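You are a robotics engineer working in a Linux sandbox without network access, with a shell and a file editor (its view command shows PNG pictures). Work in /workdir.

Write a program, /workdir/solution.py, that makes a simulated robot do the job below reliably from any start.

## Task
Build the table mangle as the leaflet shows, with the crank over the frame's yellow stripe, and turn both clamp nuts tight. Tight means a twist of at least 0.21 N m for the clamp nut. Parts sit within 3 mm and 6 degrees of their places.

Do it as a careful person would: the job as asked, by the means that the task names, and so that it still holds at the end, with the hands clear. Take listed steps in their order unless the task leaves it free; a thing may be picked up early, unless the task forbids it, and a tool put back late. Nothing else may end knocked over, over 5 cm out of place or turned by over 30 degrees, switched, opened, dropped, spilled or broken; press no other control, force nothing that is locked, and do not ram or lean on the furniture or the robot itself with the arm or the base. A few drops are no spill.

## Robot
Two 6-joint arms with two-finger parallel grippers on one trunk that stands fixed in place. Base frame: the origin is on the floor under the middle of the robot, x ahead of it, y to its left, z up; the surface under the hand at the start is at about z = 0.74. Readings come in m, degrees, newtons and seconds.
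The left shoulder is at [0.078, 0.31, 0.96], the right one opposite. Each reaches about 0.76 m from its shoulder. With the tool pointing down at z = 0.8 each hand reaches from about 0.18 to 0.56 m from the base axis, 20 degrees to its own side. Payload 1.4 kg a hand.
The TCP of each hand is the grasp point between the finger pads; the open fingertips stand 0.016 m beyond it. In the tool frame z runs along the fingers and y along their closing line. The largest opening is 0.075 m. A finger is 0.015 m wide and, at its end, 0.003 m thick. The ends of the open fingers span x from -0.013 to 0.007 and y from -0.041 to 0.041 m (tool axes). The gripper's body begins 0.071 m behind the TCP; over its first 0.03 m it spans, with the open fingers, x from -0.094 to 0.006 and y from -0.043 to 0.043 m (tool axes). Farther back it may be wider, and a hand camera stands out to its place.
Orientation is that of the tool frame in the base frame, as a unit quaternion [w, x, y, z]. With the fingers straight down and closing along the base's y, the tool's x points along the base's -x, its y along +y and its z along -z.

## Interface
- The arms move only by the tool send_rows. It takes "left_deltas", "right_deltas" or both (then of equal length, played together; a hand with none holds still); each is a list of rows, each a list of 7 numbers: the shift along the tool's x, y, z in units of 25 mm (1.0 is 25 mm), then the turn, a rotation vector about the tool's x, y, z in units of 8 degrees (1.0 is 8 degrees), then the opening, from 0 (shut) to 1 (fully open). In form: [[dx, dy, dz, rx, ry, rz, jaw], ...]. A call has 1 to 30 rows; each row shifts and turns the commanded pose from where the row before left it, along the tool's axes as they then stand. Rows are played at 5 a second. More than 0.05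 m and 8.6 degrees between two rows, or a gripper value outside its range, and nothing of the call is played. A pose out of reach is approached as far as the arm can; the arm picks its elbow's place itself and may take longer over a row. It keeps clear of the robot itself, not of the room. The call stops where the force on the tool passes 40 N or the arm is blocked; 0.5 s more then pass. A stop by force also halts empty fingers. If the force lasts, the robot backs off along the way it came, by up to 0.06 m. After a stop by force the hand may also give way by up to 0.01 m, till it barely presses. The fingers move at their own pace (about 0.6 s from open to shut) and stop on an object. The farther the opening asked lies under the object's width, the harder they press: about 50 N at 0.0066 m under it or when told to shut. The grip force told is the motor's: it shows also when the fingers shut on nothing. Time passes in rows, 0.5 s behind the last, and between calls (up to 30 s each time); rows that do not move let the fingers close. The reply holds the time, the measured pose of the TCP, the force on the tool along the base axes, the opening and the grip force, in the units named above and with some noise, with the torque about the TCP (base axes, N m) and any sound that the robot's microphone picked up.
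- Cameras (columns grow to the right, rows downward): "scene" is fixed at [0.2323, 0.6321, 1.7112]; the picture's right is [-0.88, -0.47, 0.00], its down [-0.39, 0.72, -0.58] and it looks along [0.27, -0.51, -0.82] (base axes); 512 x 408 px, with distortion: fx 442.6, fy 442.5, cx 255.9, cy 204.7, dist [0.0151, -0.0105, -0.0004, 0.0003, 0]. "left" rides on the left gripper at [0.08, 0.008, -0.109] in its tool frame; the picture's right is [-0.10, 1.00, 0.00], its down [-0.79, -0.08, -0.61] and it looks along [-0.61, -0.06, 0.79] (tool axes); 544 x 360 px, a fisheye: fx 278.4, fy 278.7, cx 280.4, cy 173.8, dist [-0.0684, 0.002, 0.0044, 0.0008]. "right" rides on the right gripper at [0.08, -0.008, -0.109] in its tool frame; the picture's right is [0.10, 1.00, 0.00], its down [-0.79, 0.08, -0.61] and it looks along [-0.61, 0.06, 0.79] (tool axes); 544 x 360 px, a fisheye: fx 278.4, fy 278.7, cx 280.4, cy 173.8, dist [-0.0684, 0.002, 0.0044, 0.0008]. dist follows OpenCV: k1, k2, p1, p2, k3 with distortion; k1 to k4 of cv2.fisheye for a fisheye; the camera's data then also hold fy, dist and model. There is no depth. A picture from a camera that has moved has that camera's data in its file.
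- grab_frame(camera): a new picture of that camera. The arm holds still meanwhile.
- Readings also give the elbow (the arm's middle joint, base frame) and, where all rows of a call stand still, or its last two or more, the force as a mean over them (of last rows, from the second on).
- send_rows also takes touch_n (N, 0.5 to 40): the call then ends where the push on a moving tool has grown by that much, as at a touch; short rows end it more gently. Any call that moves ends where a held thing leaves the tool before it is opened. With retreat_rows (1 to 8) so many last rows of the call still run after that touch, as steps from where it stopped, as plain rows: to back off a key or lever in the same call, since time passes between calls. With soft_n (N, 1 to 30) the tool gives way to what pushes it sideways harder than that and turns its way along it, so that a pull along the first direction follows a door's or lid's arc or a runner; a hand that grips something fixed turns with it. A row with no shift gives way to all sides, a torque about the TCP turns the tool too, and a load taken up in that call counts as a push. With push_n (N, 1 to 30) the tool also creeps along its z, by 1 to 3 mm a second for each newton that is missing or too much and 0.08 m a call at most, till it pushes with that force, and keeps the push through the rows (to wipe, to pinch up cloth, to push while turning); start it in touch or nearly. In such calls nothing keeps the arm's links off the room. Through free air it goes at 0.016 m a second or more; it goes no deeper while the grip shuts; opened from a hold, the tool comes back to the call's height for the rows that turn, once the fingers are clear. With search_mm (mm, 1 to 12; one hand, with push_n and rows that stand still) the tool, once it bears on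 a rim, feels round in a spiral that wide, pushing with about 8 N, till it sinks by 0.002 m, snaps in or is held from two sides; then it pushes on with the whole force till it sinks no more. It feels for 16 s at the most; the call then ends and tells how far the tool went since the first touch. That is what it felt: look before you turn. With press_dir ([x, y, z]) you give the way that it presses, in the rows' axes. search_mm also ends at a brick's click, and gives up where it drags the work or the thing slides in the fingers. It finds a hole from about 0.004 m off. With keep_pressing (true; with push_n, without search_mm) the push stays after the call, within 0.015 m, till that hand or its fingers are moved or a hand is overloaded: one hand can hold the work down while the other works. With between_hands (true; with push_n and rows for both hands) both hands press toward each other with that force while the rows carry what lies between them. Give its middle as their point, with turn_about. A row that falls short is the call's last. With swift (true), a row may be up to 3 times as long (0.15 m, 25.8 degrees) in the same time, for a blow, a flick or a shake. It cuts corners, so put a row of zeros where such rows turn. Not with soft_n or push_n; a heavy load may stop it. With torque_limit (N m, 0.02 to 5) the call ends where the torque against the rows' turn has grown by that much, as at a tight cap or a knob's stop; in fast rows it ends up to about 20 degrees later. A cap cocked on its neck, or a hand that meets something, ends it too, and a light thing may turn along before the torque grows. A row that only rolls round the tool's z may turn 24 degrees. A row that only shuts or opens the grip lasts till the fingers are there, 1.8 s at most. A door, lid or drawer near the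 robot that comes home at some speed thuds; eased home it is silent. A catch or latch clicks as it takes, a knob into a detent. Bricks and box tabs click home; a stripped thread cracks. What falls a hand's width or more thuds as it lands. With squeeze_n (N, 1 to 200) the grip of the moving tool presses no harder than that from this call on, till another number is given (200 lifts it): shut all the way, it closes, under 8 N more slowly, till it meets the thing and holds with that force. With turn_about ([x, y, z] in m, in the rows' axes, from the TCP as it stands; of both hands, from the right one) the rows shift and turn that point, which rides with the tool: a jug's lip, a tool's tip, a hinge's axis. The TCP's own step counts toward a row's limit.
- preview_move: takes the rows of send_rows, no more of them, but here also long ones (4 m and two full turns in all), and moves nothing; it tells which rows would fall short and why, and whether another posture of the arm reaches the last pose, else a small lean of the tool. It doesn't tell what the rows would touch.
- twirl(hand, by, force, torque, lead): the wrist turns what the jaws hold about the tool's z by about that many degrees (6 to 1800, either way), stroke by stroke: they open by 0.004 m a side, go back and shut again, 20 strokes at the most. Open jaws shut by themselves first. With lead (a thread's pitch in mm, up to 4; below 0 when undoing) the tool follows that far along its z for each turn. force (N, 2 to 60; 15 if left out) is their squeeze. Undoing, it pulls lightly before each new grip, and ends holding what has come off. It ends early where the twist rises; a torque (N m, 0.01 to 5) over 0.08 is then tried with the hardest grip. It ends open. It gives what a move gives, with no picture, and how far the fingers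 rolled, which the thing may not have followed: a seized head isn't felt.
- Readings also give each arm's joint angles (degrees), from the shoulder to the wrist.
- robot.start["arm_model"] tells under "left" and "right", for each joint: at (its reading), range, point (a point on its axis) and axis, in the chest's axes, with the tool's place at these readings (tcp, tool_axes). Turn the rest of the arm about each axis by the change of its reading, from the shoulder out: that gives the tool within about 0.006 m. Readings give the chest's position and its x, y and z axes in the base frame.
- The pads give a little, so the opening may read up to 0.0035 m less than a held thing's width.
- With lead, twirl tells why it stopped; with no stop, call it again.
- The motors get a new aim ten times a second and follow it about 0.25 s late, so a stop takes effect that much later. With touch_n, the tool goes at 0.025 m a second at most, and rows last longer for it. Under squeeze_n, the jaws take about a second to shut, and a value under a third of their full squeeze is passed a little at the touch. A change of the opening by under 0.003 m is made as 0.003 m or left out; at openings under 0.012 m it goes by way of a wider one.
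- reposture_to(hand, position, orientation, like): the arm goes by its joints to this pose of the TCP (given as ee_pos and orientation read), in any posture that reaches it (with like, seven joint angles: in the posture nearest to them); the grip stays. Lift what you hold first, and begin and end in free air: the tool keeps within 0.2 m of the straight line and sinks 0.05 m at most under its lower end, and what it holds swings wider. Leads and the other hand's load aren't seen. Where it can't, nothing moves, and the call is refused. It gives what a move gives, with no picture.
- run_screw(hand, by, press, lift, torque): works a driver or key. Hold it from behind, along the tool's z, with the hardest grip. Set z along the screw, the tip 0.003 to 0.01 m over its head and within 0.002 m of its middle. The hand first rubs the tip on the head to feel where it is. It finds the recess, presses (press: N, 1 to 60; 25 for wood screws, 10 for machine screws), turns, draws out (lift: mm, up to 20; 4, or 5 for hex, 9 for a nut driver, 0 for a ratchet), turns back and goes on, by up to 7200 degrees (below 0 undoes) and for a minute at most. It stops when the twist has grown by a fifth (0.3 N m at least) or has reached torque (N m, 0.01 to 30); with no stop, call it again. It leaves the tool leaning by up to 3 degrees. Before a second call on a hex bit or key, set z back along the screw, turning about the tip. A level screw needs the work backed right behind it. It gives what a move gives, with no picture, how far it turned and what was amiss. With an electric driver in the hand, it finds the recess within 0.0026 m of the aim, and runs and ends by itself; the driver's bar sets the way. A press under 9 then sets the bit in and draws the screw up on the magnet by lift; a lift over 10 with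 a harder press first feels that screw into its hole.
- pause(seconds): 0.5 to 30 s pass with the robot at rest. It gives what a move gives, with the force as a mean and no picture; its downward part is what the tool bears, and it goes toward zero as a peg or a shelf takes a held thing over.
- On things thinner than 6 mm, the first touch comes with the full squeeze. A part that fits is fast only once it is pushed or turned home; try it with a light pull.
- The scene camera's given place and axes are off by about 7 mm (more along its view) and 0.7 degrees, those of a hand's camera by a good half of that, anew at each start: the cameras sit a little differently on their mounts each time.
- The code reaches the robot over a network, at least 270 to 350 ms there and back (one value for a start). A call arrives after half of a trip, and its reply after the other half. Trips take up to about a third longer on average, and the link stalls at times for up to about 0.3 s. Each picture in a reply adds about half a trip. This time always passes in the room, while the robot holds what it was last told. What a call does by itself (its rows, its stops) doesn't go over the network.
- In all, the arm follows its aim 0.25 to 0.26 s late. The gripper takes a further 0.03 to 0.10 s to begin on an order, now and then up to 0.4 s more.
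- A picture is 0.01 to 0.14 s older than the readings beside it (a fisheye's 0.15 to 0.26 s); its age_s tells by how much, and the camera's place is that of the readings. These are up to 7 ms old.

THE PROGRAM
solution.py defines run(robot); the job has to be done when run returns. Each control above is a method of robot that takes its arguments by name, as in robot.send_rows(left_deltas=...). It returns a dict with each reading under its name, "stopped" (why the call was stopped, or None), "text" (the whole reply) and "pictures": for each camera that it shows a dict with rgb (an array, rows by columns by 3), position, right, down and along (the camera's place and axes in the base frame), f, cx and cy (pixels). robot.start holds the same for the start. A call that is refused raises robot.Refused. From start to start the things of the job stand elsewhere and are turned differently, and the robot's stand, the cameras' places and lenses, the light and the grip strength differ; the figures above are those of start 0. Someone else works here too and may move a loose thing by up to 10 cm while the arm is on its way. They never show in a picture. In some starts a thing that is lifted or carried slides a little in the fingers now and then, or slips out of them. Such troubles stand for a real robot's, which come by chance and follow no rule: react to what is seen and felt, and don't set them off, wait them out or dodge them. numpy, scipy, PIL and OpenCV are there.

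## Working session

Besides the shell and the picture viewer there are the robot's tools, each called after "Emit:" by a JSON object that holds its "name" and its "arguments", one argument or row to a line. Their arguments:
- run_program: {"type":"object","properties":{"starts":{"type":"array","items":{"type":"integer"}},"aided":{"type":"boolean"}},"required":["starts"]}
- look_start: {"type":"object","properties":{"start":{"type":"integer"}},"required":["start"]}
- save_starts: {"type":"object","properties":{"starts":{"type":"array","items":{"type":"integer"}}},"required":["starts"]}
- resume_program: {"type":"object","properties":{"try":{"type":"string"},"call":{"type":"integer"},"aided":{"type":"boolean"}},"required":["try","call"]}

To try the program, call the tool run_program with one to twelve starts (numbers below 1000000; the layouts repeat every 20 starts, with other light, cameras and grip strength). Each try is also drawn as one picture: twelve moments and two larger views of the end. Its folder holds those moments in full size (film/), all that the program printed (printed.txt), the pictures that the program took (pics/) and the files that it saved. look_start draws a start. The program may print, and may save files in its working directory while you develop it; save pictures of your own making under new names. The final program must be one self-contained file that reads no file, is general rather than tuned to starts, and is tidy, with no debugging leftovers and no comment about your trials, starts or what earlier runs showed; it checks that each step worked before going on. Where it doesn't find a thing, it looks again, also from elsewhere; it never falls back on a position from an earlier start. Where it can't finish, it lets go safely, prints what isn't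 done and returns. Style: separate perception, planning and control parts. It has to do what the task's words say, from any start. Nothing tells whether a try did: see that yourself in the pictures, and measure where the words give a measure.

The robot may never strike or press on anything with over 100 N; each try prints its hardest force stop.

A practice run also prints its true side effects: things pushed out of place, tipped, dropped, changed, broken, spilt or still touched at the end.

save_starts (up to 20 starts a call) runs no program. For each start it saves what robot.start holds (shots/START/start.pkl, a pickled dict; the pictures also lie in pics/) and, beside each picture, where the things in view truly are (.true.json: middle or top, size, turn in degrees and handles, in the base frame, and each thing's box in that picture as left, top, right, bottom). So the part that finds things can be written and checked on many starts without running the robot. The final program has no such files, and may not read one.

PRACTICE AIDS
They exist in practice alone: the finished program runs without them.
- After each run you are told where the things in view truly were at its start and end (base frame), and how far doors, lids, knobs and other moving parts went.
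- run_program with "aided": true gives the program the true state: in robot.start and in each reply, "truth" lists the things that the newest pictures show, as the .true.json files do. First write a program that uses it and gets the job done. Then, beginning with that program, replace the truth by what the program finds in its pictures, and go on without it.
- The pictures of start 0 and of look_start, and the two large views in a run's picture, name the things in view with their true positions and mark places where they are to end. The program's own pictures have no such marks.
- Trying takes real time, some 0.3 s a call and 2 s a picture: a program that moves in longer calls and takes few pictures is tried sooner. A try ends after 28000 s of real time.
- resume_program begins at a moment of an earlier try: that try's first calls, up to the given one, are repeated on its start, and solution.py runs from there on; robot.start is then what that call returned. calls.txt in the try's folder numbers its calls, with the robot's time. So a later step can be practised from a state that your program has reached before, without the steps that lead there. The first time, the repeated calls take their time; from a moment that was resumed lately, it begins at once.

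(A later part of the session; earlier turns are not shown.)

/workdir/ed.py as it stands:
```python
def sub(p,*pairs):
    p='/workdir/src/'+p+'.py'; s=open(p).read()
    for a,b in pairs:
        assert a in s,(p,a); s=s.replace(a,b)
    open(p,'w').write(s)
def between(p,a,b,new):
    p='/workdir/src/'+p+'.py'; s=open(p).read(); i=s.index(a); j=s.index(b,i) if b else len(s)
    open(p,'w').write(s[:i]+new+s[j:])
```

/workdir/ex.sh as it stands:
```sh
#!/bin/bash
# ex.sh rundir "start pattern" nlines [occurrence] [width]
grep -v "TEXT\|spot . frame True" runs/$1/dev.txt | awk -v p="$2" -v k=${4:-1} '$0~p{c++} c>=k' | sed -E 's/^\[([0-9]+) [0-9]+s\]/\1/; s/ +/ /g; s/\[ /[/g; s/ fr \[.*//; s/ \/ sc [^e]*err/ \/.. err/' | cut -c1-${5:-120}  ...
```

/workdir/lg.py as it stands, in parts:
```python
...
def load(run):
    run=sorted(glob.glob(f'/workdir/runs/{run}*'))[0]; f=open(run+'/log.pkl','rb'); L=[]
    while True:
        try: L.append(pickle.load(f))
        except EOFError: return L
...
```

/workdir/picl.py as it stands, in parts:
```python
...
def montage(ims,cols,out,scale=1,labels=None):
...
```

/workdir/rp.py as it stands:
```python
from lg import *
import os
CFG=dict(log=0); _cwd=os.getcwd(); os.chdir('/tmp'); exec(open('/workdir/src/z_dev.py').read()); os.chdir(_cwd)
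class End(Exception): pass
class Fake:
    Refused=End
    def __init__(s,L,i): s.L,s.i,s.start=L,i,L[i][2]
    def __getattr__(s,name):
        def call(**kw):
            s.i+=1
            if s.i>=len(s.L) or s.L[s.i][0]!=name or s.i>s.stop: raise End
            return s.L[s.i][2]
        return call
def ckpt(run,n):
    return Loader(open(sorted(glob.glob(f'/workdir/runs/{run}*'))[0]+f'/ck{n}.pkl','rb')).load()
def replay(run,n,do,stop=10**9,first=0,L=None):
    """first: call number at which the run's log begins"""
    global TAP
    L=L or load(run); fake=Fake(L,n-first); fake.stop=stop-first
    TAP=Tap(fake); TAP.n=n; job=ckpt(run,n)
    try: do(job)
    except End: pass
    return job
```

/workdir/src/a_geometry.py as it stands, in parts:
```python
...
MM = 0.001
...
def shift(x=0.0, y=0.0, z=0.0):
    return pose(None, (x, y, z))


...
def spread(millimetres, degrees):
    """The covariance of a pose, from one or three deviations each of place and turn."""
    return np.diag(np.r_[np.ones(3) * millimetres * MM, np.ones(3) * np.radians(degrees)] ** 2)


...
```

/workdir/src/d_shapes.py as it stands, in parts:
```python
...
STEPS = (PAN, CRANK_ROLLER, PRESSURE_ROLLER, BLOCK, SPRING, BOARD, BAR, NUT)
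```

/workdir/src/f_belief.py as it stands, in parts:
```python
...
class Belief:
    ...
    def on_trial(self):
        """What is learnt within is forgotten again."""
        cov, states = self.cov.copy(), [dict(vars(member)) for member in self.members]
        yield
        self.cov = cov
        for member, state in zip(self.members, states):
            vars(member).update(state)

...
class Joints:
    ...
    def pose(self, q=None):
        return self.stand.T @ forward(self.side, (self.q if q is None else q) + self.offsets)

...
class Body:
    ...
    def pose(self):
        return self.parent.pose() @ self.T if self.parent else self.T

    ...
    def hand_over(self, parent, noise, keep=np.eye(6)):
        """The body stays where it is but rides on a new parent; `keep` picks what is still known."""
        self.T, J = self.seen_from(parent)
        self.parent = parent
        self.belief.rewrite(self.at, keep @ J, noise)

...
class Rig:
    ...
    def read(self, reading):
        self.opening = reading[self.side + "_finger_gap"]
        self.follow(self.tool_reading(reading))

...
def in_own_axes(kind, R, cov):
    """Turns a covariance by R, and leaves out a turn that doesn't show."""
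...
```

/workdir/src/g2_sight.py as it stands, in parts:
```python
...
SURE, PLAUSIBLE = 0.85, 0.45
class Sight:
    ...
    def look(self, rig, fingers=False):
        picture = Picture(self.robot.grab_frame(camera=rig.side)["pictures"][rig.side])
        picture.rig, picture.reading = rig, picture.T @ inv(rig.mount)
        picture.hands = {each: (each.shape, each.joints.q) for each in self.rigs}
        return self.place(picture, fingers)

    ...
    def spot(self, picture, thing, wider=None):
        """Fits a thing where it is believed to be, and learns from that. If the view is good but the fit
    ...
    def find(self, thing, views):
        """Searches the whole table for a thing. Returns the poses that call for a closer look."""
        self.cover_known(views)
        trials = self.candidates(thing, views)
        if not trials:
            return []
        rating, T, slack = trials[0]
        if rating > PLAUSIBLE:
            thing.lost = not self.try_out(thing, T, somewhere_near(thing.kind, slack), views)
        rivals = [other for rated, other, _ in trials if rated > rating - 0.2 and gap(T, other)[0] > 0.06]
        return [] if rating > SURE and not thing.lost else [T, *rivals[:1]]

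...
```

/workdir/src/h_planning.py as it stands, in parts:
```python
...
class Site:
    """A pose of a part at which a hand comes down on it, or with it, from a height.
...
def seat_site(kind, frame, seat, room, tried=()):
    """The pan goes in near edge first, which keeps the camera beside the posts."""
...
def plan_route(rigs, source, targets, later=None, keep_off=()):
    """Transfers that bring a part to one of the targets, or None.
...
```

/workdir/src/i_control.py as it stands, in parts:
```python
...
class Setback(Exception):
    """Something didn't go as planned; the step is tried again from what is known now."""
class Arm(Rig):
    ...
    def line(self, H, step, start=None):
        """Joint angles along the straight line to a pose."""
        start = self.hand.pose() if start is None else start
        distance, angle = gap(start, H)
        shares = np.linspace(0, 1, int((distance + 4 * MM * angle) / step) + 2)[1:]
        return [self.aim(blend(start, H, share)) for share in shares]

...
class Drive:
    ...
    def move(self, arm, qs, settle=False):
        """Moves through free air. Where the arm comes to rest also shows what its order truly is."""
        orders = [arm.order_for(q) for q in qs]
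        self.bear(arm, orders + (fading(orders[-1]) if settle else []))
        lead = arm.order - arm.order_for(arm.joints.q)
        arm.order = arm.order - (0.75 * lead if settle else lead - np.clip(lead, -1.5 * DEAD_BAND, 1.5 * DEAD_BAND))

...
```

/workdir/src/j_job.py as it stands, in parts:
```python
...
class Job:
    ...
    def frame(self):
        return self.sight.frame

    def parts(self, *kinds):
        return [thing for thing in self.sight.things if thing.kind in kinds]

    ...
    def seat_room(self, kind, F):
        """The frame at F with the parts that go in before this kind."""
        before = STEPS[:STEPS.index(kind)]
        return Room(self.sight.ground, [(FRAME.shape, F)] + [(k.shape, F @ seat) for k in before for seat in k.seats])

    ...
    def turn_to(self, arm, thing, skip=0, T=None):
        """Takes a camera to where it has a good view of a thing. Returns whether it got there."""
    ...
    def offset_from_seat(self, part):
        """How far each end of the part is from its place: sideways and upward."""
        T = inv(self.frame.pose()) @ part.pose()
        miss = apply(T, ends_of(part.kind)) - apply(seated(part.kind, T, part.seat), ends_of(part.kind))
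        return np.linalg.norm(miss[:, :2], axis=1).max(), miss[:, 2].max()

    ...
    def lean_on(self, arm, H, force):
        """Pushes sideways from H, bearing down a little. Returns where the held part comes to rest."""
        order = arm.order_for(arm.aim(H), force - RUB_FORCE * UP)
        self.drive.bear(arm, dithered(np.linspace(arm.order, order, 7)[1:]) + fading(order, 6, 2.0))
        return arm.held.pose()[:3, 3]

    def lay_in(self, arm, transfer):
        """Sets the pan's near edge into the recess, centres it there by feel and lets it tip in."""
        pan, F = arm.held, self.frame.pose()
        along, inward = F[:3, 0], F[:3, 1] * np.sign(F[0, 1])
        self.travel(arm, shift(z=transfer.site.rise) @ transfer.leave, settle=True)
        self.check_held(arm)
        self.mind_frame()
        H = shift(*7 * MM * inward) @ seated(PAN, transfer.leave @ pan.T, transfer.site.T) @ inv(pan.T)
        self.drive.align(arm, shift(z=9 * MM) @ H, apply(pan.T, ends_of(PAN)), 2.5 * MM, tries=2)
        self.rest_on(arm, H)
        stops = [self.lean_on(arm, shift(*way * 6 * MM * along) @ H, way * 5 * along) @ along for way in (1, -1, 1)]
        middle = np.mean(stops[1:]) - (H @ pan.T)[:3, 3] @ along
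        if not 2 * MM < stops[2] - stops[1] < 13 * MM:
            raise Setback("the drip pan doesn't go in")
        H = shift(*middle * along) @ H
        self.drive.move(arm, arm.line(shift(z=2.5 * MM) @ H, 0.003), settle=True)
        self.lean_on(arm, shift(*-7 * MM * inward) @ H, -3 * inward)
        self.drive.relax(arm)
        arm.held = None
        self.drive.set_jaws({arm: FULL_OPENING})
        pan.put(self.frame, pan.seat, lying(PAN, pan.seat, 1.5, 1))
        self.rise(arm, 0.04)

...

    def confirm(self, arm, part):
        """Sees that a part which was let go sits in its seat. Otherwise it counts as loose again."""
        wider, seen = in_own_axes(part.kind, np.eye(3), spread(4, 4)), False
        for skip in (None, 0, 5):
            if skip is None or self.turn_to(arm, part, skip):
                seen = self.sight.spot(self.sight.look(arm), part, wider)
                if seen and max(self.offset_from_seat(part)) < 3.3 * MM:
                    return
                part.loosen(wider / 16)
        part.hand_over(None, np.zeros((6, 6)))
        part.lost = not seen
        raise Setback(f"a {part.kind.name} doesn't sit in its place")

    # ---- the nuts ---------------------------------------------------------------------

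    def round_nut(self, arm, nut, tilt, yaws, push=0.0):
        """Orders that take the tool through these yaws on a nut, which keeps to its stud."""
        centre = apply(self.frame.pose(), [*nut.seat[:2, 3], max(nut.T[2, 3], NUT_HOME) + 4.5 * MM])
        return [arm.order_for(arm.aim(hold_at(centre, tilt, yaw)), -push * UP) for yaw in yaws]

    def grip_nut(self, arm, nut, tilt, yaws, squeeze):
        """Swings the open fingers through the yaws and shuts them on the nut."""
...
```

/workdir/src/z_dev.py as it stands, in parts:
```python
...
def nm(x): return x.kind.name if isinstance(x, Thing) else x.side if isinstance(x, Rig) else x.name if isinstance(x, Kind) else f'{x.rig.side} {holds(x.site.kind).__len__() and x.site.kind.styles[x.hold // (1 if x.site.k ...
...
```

```bash
cd /workdir && for d in runs/03[2-4]_start*; do echo $d $(grep -A9 "lay_in" $d/dev.txt | grep "lean" | sed -E 's/.*lean (\[[^]]*\]).*/\1/; s/ +/ /g' | tr '\n' ' ') $(grep "DONE drip" $d/dev.txt | sed -E 's/.*array//; s/ +/ /g'); done; ./ex.sh 034_start11 lay_in 22 1 150
```

```text
runs/032_start0
runs/032_start1
runs/032_start10
runs/032_start2
runs/032_start3
runs/032_start4
runs/032_start6
runs/032_start7
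runs/032_start8
runs/032_start9
runs/033_start5
runs/034_start11 [10.2 -2.3 33.2] [-6.4 0.8 30.8] [ 2.8 -1.2 31. ] [-1.2 -4.5 31.7]
runs/034_start13 [ 9.1 -0.6 33.5] [-6.6 0.8 30.9] [ 2.4 -0.9 31.7] [-1.7 -7.1 30.6] ([-1., 0., 22.]), 0, 0)
runs/034_start15 [ 2.8 -4.1 29.9] [-4.7 -3.3 29.7] [ 3.3 -3.2 30.3] [-0.2 -6.8 31.2] ([ 0., 0., 22.]), 0, 0)
runs/034_start17 [ 5.3 -3. 31.9] [-4.1 -0.6 31.7] [ 5.4 -2.4 31.7] [ 1.2 -8. 31.8] ([ 0., -1., 22.]), 0, 0)
runs/034_start2 [10. -2.3 33.4] [-6.1 -0.8 31.1] [ 3.3 -1.5 30.7] [-1.1 -7.6 30.6] ([-1., -0., 22.]), 0, 0)
runs/034_start7 [ 3.9 -1.6 31.3] [-5.3 0.2 31.8] [ 4.1 -2.1 30.9] [-0. -6.3 31.3] ([-1., -0., 22.]), 0, 0)
119 lay_in left left (0, -15, 0) cost 1.7
124 spot l drip pan True sc 0.26 n 371 su 0.9 /.. err [0.3 -0. -0.3]
125 align 1 calls, miss [-0.7 -0.1 -0.4] [-0.2 -0.1 -0.7]
126 rest [0.1 0.3 1.3] [0.8 0.3 2.1]
127 lean [10.2 -2.3 33.2] [(array([8. , -0.7, 35. ]), 0, 27)]
128 lean [-6.4 0.8 30.8] [(array([-1., -0., 33.]), 0, 28)]
129 lean [2.8 -1.2 31. ] [(array([1., 0., 32.]), 0, 27)]
131 lean [-1.2 -4.5 31.7] [(array([0.1, -2. , 34. ]), 0, 28)]
133 jaws left 74.9 F 0.0
135 spot l drip pan True sc 0.59 n 646 su 4.0 mo [-0.6 5.4 1.9 -0.4 0.1 -0.3] /.. err [0.2 0.2 2.2]
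135 offset [4.1 5.4] ends [-0.7 2.7 5.4] [-0.7 4.1 5.1]
135 turn_to left drip pan
137 spot l drip pan True sc 0.49 n 486 su 5.6 mo [0.3 1.8 -2.5 5.2 0.3 0.2] /.. err [0.1 0.1 -0.4]
137 offset [4.9 3.1] ends [-0.3 4.5 2.2] [-0.3 4.9 3.1]
137 turn_to left drip pan
139 spot l drip pan True sc 0.40 n 274 su 1.4 /.. err [-0.8 -4.7 1. ]
139 offset [8.6 7.4] ends [4.1 7.6 0.7] [4.4 -1. 7.4]
139 end, cpu 72
```

```bash
cd /workdir && ./ex.sh 034_start17 "insert" 40 9 170 | tail -22; ls runs/034_start17/o*board* | tail -8
```

```text
runs/034_start17/o337_board.jpg
runs/034_start17/o341_board.jpg
runs/034_start17/o344_board.jpg
runs/034_start17/o346_board.jpg
runs/034_start17/o351_board.jpg
runs/034_start17/o355_board.jpg
runs/034_start17/o357_board.jpg
runs/034_start17/o359_board.jpg
```

```bash
cd /workdir && grep -v "TEXT" runs/034_start17/dev.txt | tail -24 | cut -c1-190; cat > m2.py <<'E'
exec(open('rp.py').read())
import sys
run=sys.argv[1]; fs=[f for n in sys.argv[2:] for f in sorted(glob.glob(f'runs/{run}/o{n}*.jpg'))]
montage([cv2.imread(f)[...,::-1] for f in fs],min(3,len(fs)),'v/a.png',1.0,labels=[f.split('/')[-1] for f in fs])
E
python m2.py 034_start17 351_b 355_b 357_b
```

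```text
[337 949s]   spot r feed board True sc 0.67 n 172 su 1.3 err [ 2.8 -2.5  1.8] fr [ 1.  -0.8 -0. ]
[337 949s] insert right right (20, 0, -4) cost 3.1
[341 965s]   spot r feed board True sc 0.42 n 174 su 0.9 / sc 0.43 n 175 su 1.7 err [2.8 0.5 0.3] fr [ 1.  -0.9 -0. ]
[343 974s]   align 2 calls, miss [1.7 1.  1.4] [1.3 1.  2. ]
[344 974s]   spot r feed board True sc 0.64 n 174 su 1.3 err [ 2.5 -0.1 -0.2] fr [ 1.  -0.9 -0. ]
[345 978s]   align 1 calls, miss [-0.6  0.  -1.5] [-0.6  0.  -1.3]
[346 978s]   spot r feed board True sc 0.67 n 173 su 2.7 err [ 1.5  0.7 -0.1] fr [ 1.  -0.9 -0. ]
[347 982s]   rest [0.8 0.5 1. ] [-0.3  0.6  2.3]
[348 986s]   rub [-0.8  0.2 -5.5] [ 0.6  0.2 -6.1]
[349 989s]   rest [-1.   1.4  1.6] [-0.3  1.4  3.5]
[350 993s]   home [-1.5  2.   0.9] [-0.6  1.9  4.4]
[351 993s]   spot r feed board True sc 0.62 n 171 su 2.5 err [ 1.5  0.9 -0.1] fr [ 1.  -0.9 -0. ]
[351 993s]   offset [1.2 2.5] ends [-1.1 -0.4  2.2] [-1.1  0.3  2.5]
[351 993s] let_go right frame
[353 998s]   jaws right 48.6 F 0.0
[355 999s]   spot r feed board True sc 0.43 n 196 su 2.1 / sc 0.65 n 277 su 1.3 mo [-2.7 -2.5 -2.   3.9 -0.5 -0.4] err [1.8 5.3 3.2] fr [ 1.  -0.9 -0. ]
[355 999s]   offset [5.6 3.8] ends [-5.5 -0.8  1.4] [-5.5 -0.2  3.8]
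[355 999s] turn_to right feed board
[357 1004s]   spot r feed board True sc 0.43 n 180 su 2.7 / sc 0.58 n 178 su 1.7 mo [-1.4  1.  -5.6  4.  -1.2 -0.1] err [ 3.2  6.7 -2.5] fr [ 1.  -0.9 -0. ]
[357 1004s]   offset [ 7.  -1.9] ends [-6.8  0.4 -1.9] [-6.8  1.9 -4. ]
[357 1004s] turn_to right feed board
[359 1008s]   spot r feed board True sc 0.44 n 80 su 0.3 / sc 0.84 n 37 su 3.6 mo [ -1.9 -11.1 -10.5  -2.5  -0.3  -0.4] err [ -6.3   8.8 -14.1] fr [ 1.  -0.9 -0. ]
[359 1008s]   offset [ 13.4 -13.1] ends [ -8.7 -10.2 -13.1] [ -8.6  -6.9 -16.2]
[359 1008s] end, cpu 70
```

View /workdir/v/a.png

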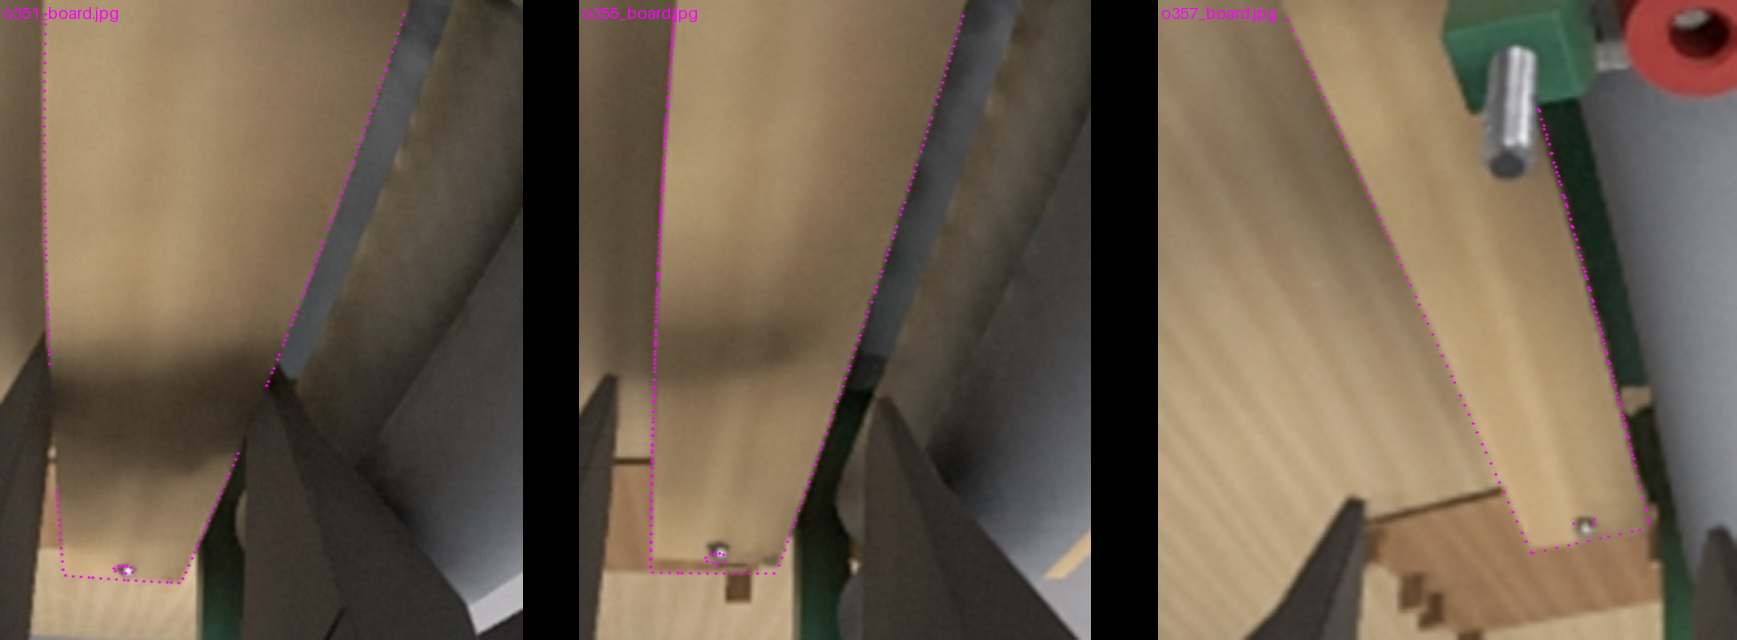

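```bash
cd /workdir && grep -l "left the tool\|slipped\|has left" runs/*/dev.txt; grep -h "TEXT" runs/03*/dev.txt | sed -E 's/^\[[^]]*\] //; s/[0-9.]+/N/g' | cut -c1-150 | sort | uniq -c | sort -rn | head -20; grep -v "TEXT" runs/034_start13/dev.txt | grep -B14 -A22 "left the tool" | cut -c1-150 | head -60
```

```text
runs/032_start10/dev.txt
runs/032_start3/dev.txt
runs/032_start6/dev.txt
runs/032_start7/dev.txt
runs/032_start9/dev.txt
runs/033_start5/dev.txt
runs/034_start13/dev.txt
    730 TEXT stops so far: N
    651 TEXT stops so far: N, the hardest at N N
     19 TEXT stopped in row N (left hand): the torque grew by the amount asked; the commanded pose is now the measured one
      9 TEXT stopped in row N (right hand): the torque grew by the amount asked; the commanded pose is now the measured one
      4 TEXT the left forearm leant on something, up to N N
      4 TEXT stopped in row N (right hand): the held thing left the tool; the commanded pose is now the measured one
      3 TEXT stops so far: N, the hardest at N N | stopped in row N (left hand): the force on the tool passed its limit at N N (the readings are from after th
      3 TEXT left hand out of reach, approached as far as the arm can: row N (row N: the arm would meet the robot's body; short by N m and N degrees)
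      1 TEXT the left forearm leant on something, up to N N | stops so far: N | stopped in row N (left hand): the arm was blocked (forearm on something outsid
      1 TEXT the left forearm leant on something, up to N N | stops so far: N
      1 TEXT stops so far: N, the hardest at N N | stopped in row N (right hand): the held thing left the tool; the commanded pose is now the measured one
      1 TEXT stops so far: N | stopped in row N (left hand): the arm was blocked; the commanded pose is now the measured one
      1 TEXT right hand out of reach, approached as far as the arm can: row N (row N: the arm would meet the other arm; short by N m and N degrees) | stops so
      1 TEXT heard: thud | stopped in row N (left hand): the held thing left the tool; the commanded pose is now the measured one
      1 TEXT heard: thud
[552 1585s]   twist -0.01 yaw -37.4 gap 28.7
[556 1597s]   jaws right 27.8 F 15.2
[557 1602s]   twist 0.05 yaw -37.3 gap 27.8
[561 1614s]   jaws right 27.8 F 15.1
[562 1619s]   twist 0.05 yaw -37.3 gap 27.8
[566 1631s]   jaws right 29.0 F 14.7
[567 1636s]   twist 0.03 yaw -37.6 gap 29.0
[571 1648s]   jaws right 29.0 F 15.4
[572 1652s]   twist 0.03 yaw -37.2 gap 27.8
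[575 1656s]   spot r clamp nut True sc 0.54 n 143 su 0.3 err [1.1 1.7 0.9] fr [ 0.1  1.4 -0.2]
[575 1656s]   nut [110.2  21.8 177.5] [(0.929, 42.0), (0.924, -112.0)]
[577 1665s]   jaws right 27.8 F 15.2
[578 1670s]   twist 0.02 yaw -37.3 gap 27.8
[582 1682s]   jaws right 27.8 F 14.5
[583 1685s] STOPPED stopped in row 9 (right hand): the held thing left the tool; the commanded pose is now the measured one
[583 1685s] SETBACK the right arm was stopped: stopped in row 9 (right hand): the held thing left the tool; the commanded pose is now the measured one
[585 1688s]   jaws right 15.9 F 0.0
[585 1688s] ===== tighten clamp nut
[588 1697s]   spot r frame True sc 0.51 n 291 su 2.3 / sc 0.47 n 291 su 1.2 err [ 0.1  1.3 -0.2] fr [ 0.1  1.3 -0.2]
[588 1697s]   spot r clamp nut True sc 0.43 n 134 su 0.9 err [1.3 1.4 0.9] fr [ 0.1  1.3 -0.2]
[588 1697s]   nut [110.4  22.  176.5] [(0.929, 42.0), (0.923, 95.0)]
[591 1704s]   jaws right 28.4 F 14.8
[592 1709s]   twist 0.18 yaw -36.0 gap 29.0
[596 1720s]   jaws right 28.7 F 52.2
[597 1721s]   twist 0.37 yaw 84.9 gap 27.8
[598 1722s]   twist 0.38 yaw 83.2 gap 27.8
[599 1724s]   twist 0.38 yaw 81.1 gap 27.8
[600 1725s]   twist 0.44 yaw 79.6 gap 27.5
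[601 1726s]   twist 0.44 yaw 78.2 gap 27.5
[605 1731s]   spot r clamp nut True sc 0.48 n 141 su 0.7 err [1.4 1.3 1.2] fr [ 0.1  1.2 -0.2]
[605 1731s]   nut [110.5  22.1 176.8] [(0.929, 42.0), (0.923, 77.0)]
[605 1731s] ===== tighten clamp nut
[608 1744s]   spot l clamp nut True sc 0.39 n 133 su 0.8 err [-0.5  0.5  0.2] fr [ 0.   1.2 -0.2]
[608 1744s]   nut [-109.7  -22.   181.9] [(0.929, 42.0), (0.923, 77.0)]
[611 1752s]   jaws left 29.3 F 15.0
[612 1758s]   twist 0.02 yaw -104.7 gap 29.3
[616 1770s]   jaws left 28.1 F 14.6
[617 1776s]   twist 0.02 yaw -105.2 gap 28.1
```

```bash
cd /workdir && for d in 032_start10 032_start3 032_start6 032_start7 032_start9 033_start5; do echo "== $d"; grep -v "spot . frame" runs/$d/dev.txt | grep -B5 -A5 "STOPPED.*left the tool\|slipped" | grep -v "TEXT stops" | sed -E 's/ +/ /g; s/ fr \[.*//' | cut -c1-130 | head -12; done; ls -d runs/* | wc -l
```

```text
== 032_start10
[335 1039s] take right feed board
[338 1049s] spot r feed board True sc 0.74 n 186 su 2.3 err [ 1.6 -1.3 -0.4]
[340 1059s] align 1 calls, miss [0.6 0. 1.8]
[341 1061s] jaws right 42.9 F 40.4
[342 1063s] insert right
[343 1064s] STOPPED stopped in row 1 (right hand): the held thing left the tool; the commanded pose is now the measured one
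[343 1064s] TEXT stopped in row 1 (right hand): the held thing left the tool; the commanded pose is now the measured one
[343 1064s] SETBACK the right arm was stopped: stopped in row 1 (right hand): the held thing left the tool; the commanded pose is 
[345 1068s] jaws right 15.8 F 0.1
[345 1068s] survey
[368 1117s] NOTE refound feed board [ -4.2 -1.7 -40.9] [(0, 0.826), (0, 0.758)]
== 032_start3
[328 995s] jaws right 42.9 F 44.2
[329 997s] insert right
[329 997s] SETBACK no way for the right arm
[329 997s] put_aside right
[329 997s] set_down right
[330 998s] STOPPED stopped in row 4 (right hand): the held thing left the tool; the commanded pose is now the measured one
[330 998s] TEXT stopped in row 4 (right hand): the held thing left the tool; the commanded pose is now the measured one
[330 998s] SETBACK the right arm was stopped: stopped in row 4 (right hand): the held thing left the tool; the commanded pose is n
[332 1002s] jaws right 15.8 F 0.1
[332 1002s] survey
[349 1038s] NOTE refound feed board [ -9.8 33.3 -44.2] [(23, 0.753), (0, 0.758)]
== 032_start6
[199 562s] rub [-2.5 0.8 -2.2] [-1.1 0.8 -2.3]
[201 573s] rub [-3.7 0.6 -0.8] [-2.5 0.6 -1. ]
[202 578s] SETBACK a drip pan doesn't go in
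[202 578s] put_aside left
[203 582s] set_down left
[204 588s] STOPPED stopped in row 18 (left hand): the held thing left the tool; the commanded pose is now the measured one
[204 588s] TEXT heard: thud | stopped in row 18 (left hand): the held thing left the tool; the commanded pose is now the measured 
[204 588s] SETBACK the left arm was stopped: stopped in row 18 (left hand): the held thing left the tool; the commanded pose is no
[206 591s] jaws left 16.0 F 0.0
[206 591s] survey
[224 628s] NOTE refound drip pan [ 1.2 0.8 -157.5] [(0, 0.767)]
== 032_start7
[145 400s] insert left
[149 418s] SETBACK a drip pan slipped out
[151 422s] jaws left 74.8 F 0.0
[151 422s] survey
== 032_start9
[124 358s] insert left
[128 376s] SETBACK a drip pan slipped out
[130 380s] jaws left 74.4 F 0.1
[130 380s] survey
--
[599 1847s] jaws right 27.7 F 14.8
[600 1853s] STOPPED stopped in row 23 (right hand): the held thing left the tool; the commanded pose is now the measured one
[600 1853s] SETBACK the right arm was stopped: stopped in row 23 (right hand): the held thing left the tool; the commanded pose is
[602 1856s] jaws right 16.1 F 0.0
== 033_start5
[421 1429s] NOTE 8 2 [-3.9 -2.3 -1. ] [-3.3 -0.6 -0.7] [-2.7 0.4 -6.7]
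[428 1454s] NOTE 9 3 [-2.8 0.6 -1.2] [-3.7 2.2 -0.6] [-4.7 -0.5 -0.8] [-3.1 0.3 -2.9] [-2.4 0.5 -9.7]
[431 1468s] NOTE 10 2 [-1.6 -1.5 -8.3]
[434 1481s] NOTE 11 3 [-1.9 -2.6 -6.8]
[437 1493s] NOTE 12 2 [-1.1 -2.8 -4.9]
[444 1519s] STOPPED stopped in row 10 (right hand): the held thing left the tool; the commanded pose is now the measured one
[444 1519s] TEXT stopped in row 10 (right hand): the held thing left the tool; the commanded pose is now the measured one
[444 1519s] SETBACK the right arm was stopped: stopped in row 10 (right hand): the held thing left the tool; the commanded pose is
[444 1519s] end, cpu 5
61
```

```bash
cd /workdir && cat > s1.py <<'E'
exec(open('rp.py').read())
for run,side,ns in (('034_start13','right',range(577,586)),('032_start9','right',range(596,603)),('032_start10','right',range(340,346)),('032_start3','right',range(327,333)),('032_start6','left',range(202,206))):
    L=load(run); print(run)
    for n in ns:
        name,kw,r=L[n]
        if name=='send_rows': print('  ',n,len(kw.get(side+'_deltas',[])),kw.get('squeeze_n',''),r['time'],np.array(r[side+'_ee_pos'])*1e3,r[side+'_finger_gap'],r[side+'_grip_force'],r[side+'_ft_force'],bool(r['stopped']))
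E
python s1.py
```

```text
034_start13
   577 3 18 1665.0 [456.1 -85.7 940.6] 0.0278 15.2 [-1.9, -0.4, 0.7] False
   578 21  1670.0 [450.6 -77.2 944.6] 0.0278 14.5 [-0.1, -0.6, 1.1] False
   579 5  1671.9 [451.8 -78.6 944.7] 0.0278 15.1 [-0.6, -0.6, -2.1] False
   580 3  1673.5 [452.3 -78.3 946.8] 0.0449 0.1 [-1.8, -0.9, 0.2] False
   581 24  1679.2 [455.7 -86.1 940. ] 0.0449 0.1 [-0.1, -0.8, -0.1] False
   582 3 18 1681.8 [455.8 -86.7 940.1] 0.0278 14.5 [0.9, -0.7, 0.0] False
   583 21  1685.0 [444.7 -94.5 941.4] 0.007 0.0 [-0.8, -0.4, -0.3] True
   584 5  1686.8 [445.5 -94.9 941.9] 0.0 1.7 [-0.1, -0.7, 0.4] False
   585 3  1688.4 [445.4 -94.6 941.9] 0.0159 0.0 [-0.8, -0.5, 0.4] False
032_start9
   596 5  1836.0 [ 447.9 -159.9  943.1] 0.029 15.4 [0.3, -0.1, -0.2] False
   597 3  1837.8 [ 447.7 -160.3  943.3] 0.044 0.1 [-0.3, 0.1, 0.0] False
   598 27  1844.0 [ 452.4 -168.7  945.3] 0.044 0.1 [-0.2, -0.1, 0.7] False
   599 3 18 1846.6 [ 454.6 -169.9  945.1] 0.0277 14.8 [-0.6, -0.6, 0.5] False
   600 24  1852.7 [ 442.2 -160.4  947.8] 0.0 26.0 [0.5, 0.5, 0.8] True
   601 5  1854.5 [ 442.  -159.9  947.8] 0.0 26.4 [0.8, 0.0, 0.3] False
   602 3  1856.2 [ 442.1 -159.7  947.7] 0.0161 0.0 [-0.1, -0.3, 0.7] False
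032_start10
   340 16  1059.3 [ 542.1 -347.3  773.1] 0.0601 0.1 [0.4, 0.1, 0.1] False
   341 3 45 1061.1 [ 542.1 -347.2  773.1] 0.0429 40.4 [-0.1, -0.1, 0.3] False
   342 4  1062.8 [ 539.1 -346.6  807.5] 0.0439 0.0 [2.3, -0.2, -0.7] False
   343 30  1064.0 [ 541.8 -346.   814.4] 0.0 12.3 [1.6, -1.1, -0.4] True
   344 5  1065.8 [ 541.6 -346.7  813.6] 0.0 13.3 [0.2, -0.6, -0.1] False
   345 3  1067.5 [ 541.7 -346.6  813.6] 0.0158 0.1 [0.3, -0.7, -0.4] False
032_start3
   327 23  993.0 [ 515.2 -394.7  765.1] 0.0601 0.1 [-0.4, -0.3, -0.4] False
   328 3 45 994.9 [ 515.3 -394.5  765.2] 0.0429 44.2 [0.0, 0.3, 0.5] False
   329 4  996.6 [ 510.7 -394.1  802. ] 0.0429 44.2 [-1.5, 0.0, -2.3] False
   330 4  998.5 [ 547.5 -464.9  805.6] 0.0112 0.0 [-2.7, 1.3, 0.1] True
   331 5  1000.3 [ 547.6 -464.4  805.9] 0.0 35.6 [0.1, -0.1, -0.5] False
   332 3  1002.0 [ 547.5 -464.   805.9] 0.0158 0.1 [-0.2, -0.4, -0.2] False
032_start6
   202 25  578.4 [427.2  68.9 789. ] 0.0531 16.7 [-1.1, 0.5, -1.4] False
   203 0  582.5 [427.5  68.8 789.4] 0.0531 16.2 [-0.5, 1.0, -1.3] False
   204 30  587.7 [428.4  68.4 933. ] 0.0307 0.0 [1.2, -0.1, 0.0] True
   205 5  589.5 [428.9  69.  932.6] 0.0 1.9 [0.5, 0.7, 0.3] False
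```

```bash
cd /workdir && cat > e1.py <<'E'
from ed import *
sub('j_job',('''        self.drive.move(arm, arm.line(shift(z=2.5 * MM) @ H, 0.003), settle=True)
        self.lean_on(arm, shift(*-7 * MM * inward) @ H, -3 * inward)
''','''        self.drive.move(arm, arm.line(shift(z=2.5 * MM) @ H, 0.003), settle=True)
        H = shift(*-7 * MM * inward) @ H
        if not any((self.lean_on(arm, H, -force * inward) - (H @ pan.T)[:3, 3]) @ inward < 0.5 * MM for force in (4, 6, 8)):
            raise Setback("the drip pan doesn't come up to its rim")
'''))
between('j_job','    def confirm','    # ---- the nuts','''    def confirm(self, arm, part):
        """Sees that a part which was let go sits in its seat. Otherwise it counts as loose again."""
        wider = in_own_axes(part.kind, np.eye(3), spread(4, 4))
        for skip in (None, 0, 5):
            if skip is None or self.turn_to(arm, part, skip):
                picture = self.sight.look(arm)
                with part.belief.on_trial():
                    sits = self.sight.spot(picture, part, wider) and max(self.offset_from_seat(part)) < 3.3 * MM
                if sits:
                    return self.sight.spot(picture, part, wider)
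        part.lost = not self.sight.spot(picture, part, wider)
        part.hand_over(None, wider / 16)
        raise Setback(f"a {part.kind.name} doesn't sit in its place")

''')
sub('g2_sight',('''        return [] if rating > SURE and not thing.lost else [T, *rivals[:1]]''','''        return [] if rating < PLAUSIBLE / 2 or rating > SURE and not thing.lost else [T, *rivals[:1]]'''))
E
python e1.py; python mk.py "do='print(job.build())'"; cat mk.py; cat > p4.py <<'E'
exec(open('rp.py').read())
TAP=None
run='034_start13'
ns=sorted(int(f.split('ck')[-1][:-4]) for f in glob.glob(f'runs/{run}/ck*.pkl'))
j=ckpt(run,ns[-1]); F=j.frame.pose()
for kind in STEPS:
  for part in j.parts(kind):
    room=j.seat_room(kind,F); seat=seat_site(kind,F,part.seat,room); src=Site(kind,part.pose(),room,needs=seat.needs)
    r=plan_route(j.arms,src,[seat]); print(kind.name,r and [nm(t) for t in r])
E
python p4.py
```

```text
import glob,sys
def mk(**cfg):
    src='\n'.join(open(f).read().rstrip('\n')+'\n\n' for f in sorted(glob.glob('/workdir/src/[a-w]*_*.py'))).rstrip('\n')+'\n'
    if cfg: src+='\nCFG = '+repr(cfg)+'\n'+open('/workdir/src/z_dev.py').read()
    compile(src,'solution.py','exec'); open('/workdir/solution.py','w').write(src)
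if __name__=='__main__': mk(**eval('dict('+' '.join(sys.argv[1:])+')'))
drip pan ['left (-8, -11, 0) cost 6.1']
crank roller ['left (0, 3, 0) cost 4.1']
pressure roller ['left (30, 0, 0) cost 3.5']
bearing block ['left (30, 0, 0) cost 1.6']
bearing block ['right (30, 0, 0) cost 1.7']
rubber spring ['left (30, 0, 0) cost 0.8']
rubber spring ['right (45, 0, 0) cost 1.9']
feed board ['left (10, 0, 0) cost 6.6']
feed board ['left (20, 0, 0) cost 8.2']
top bar ['right (45, 0, 0) cost 3.5']
clamp nut ['right (30, 0, 0) cost 1.1']
clamp nut ['left (30, 0, 0) cost 0.9']
```

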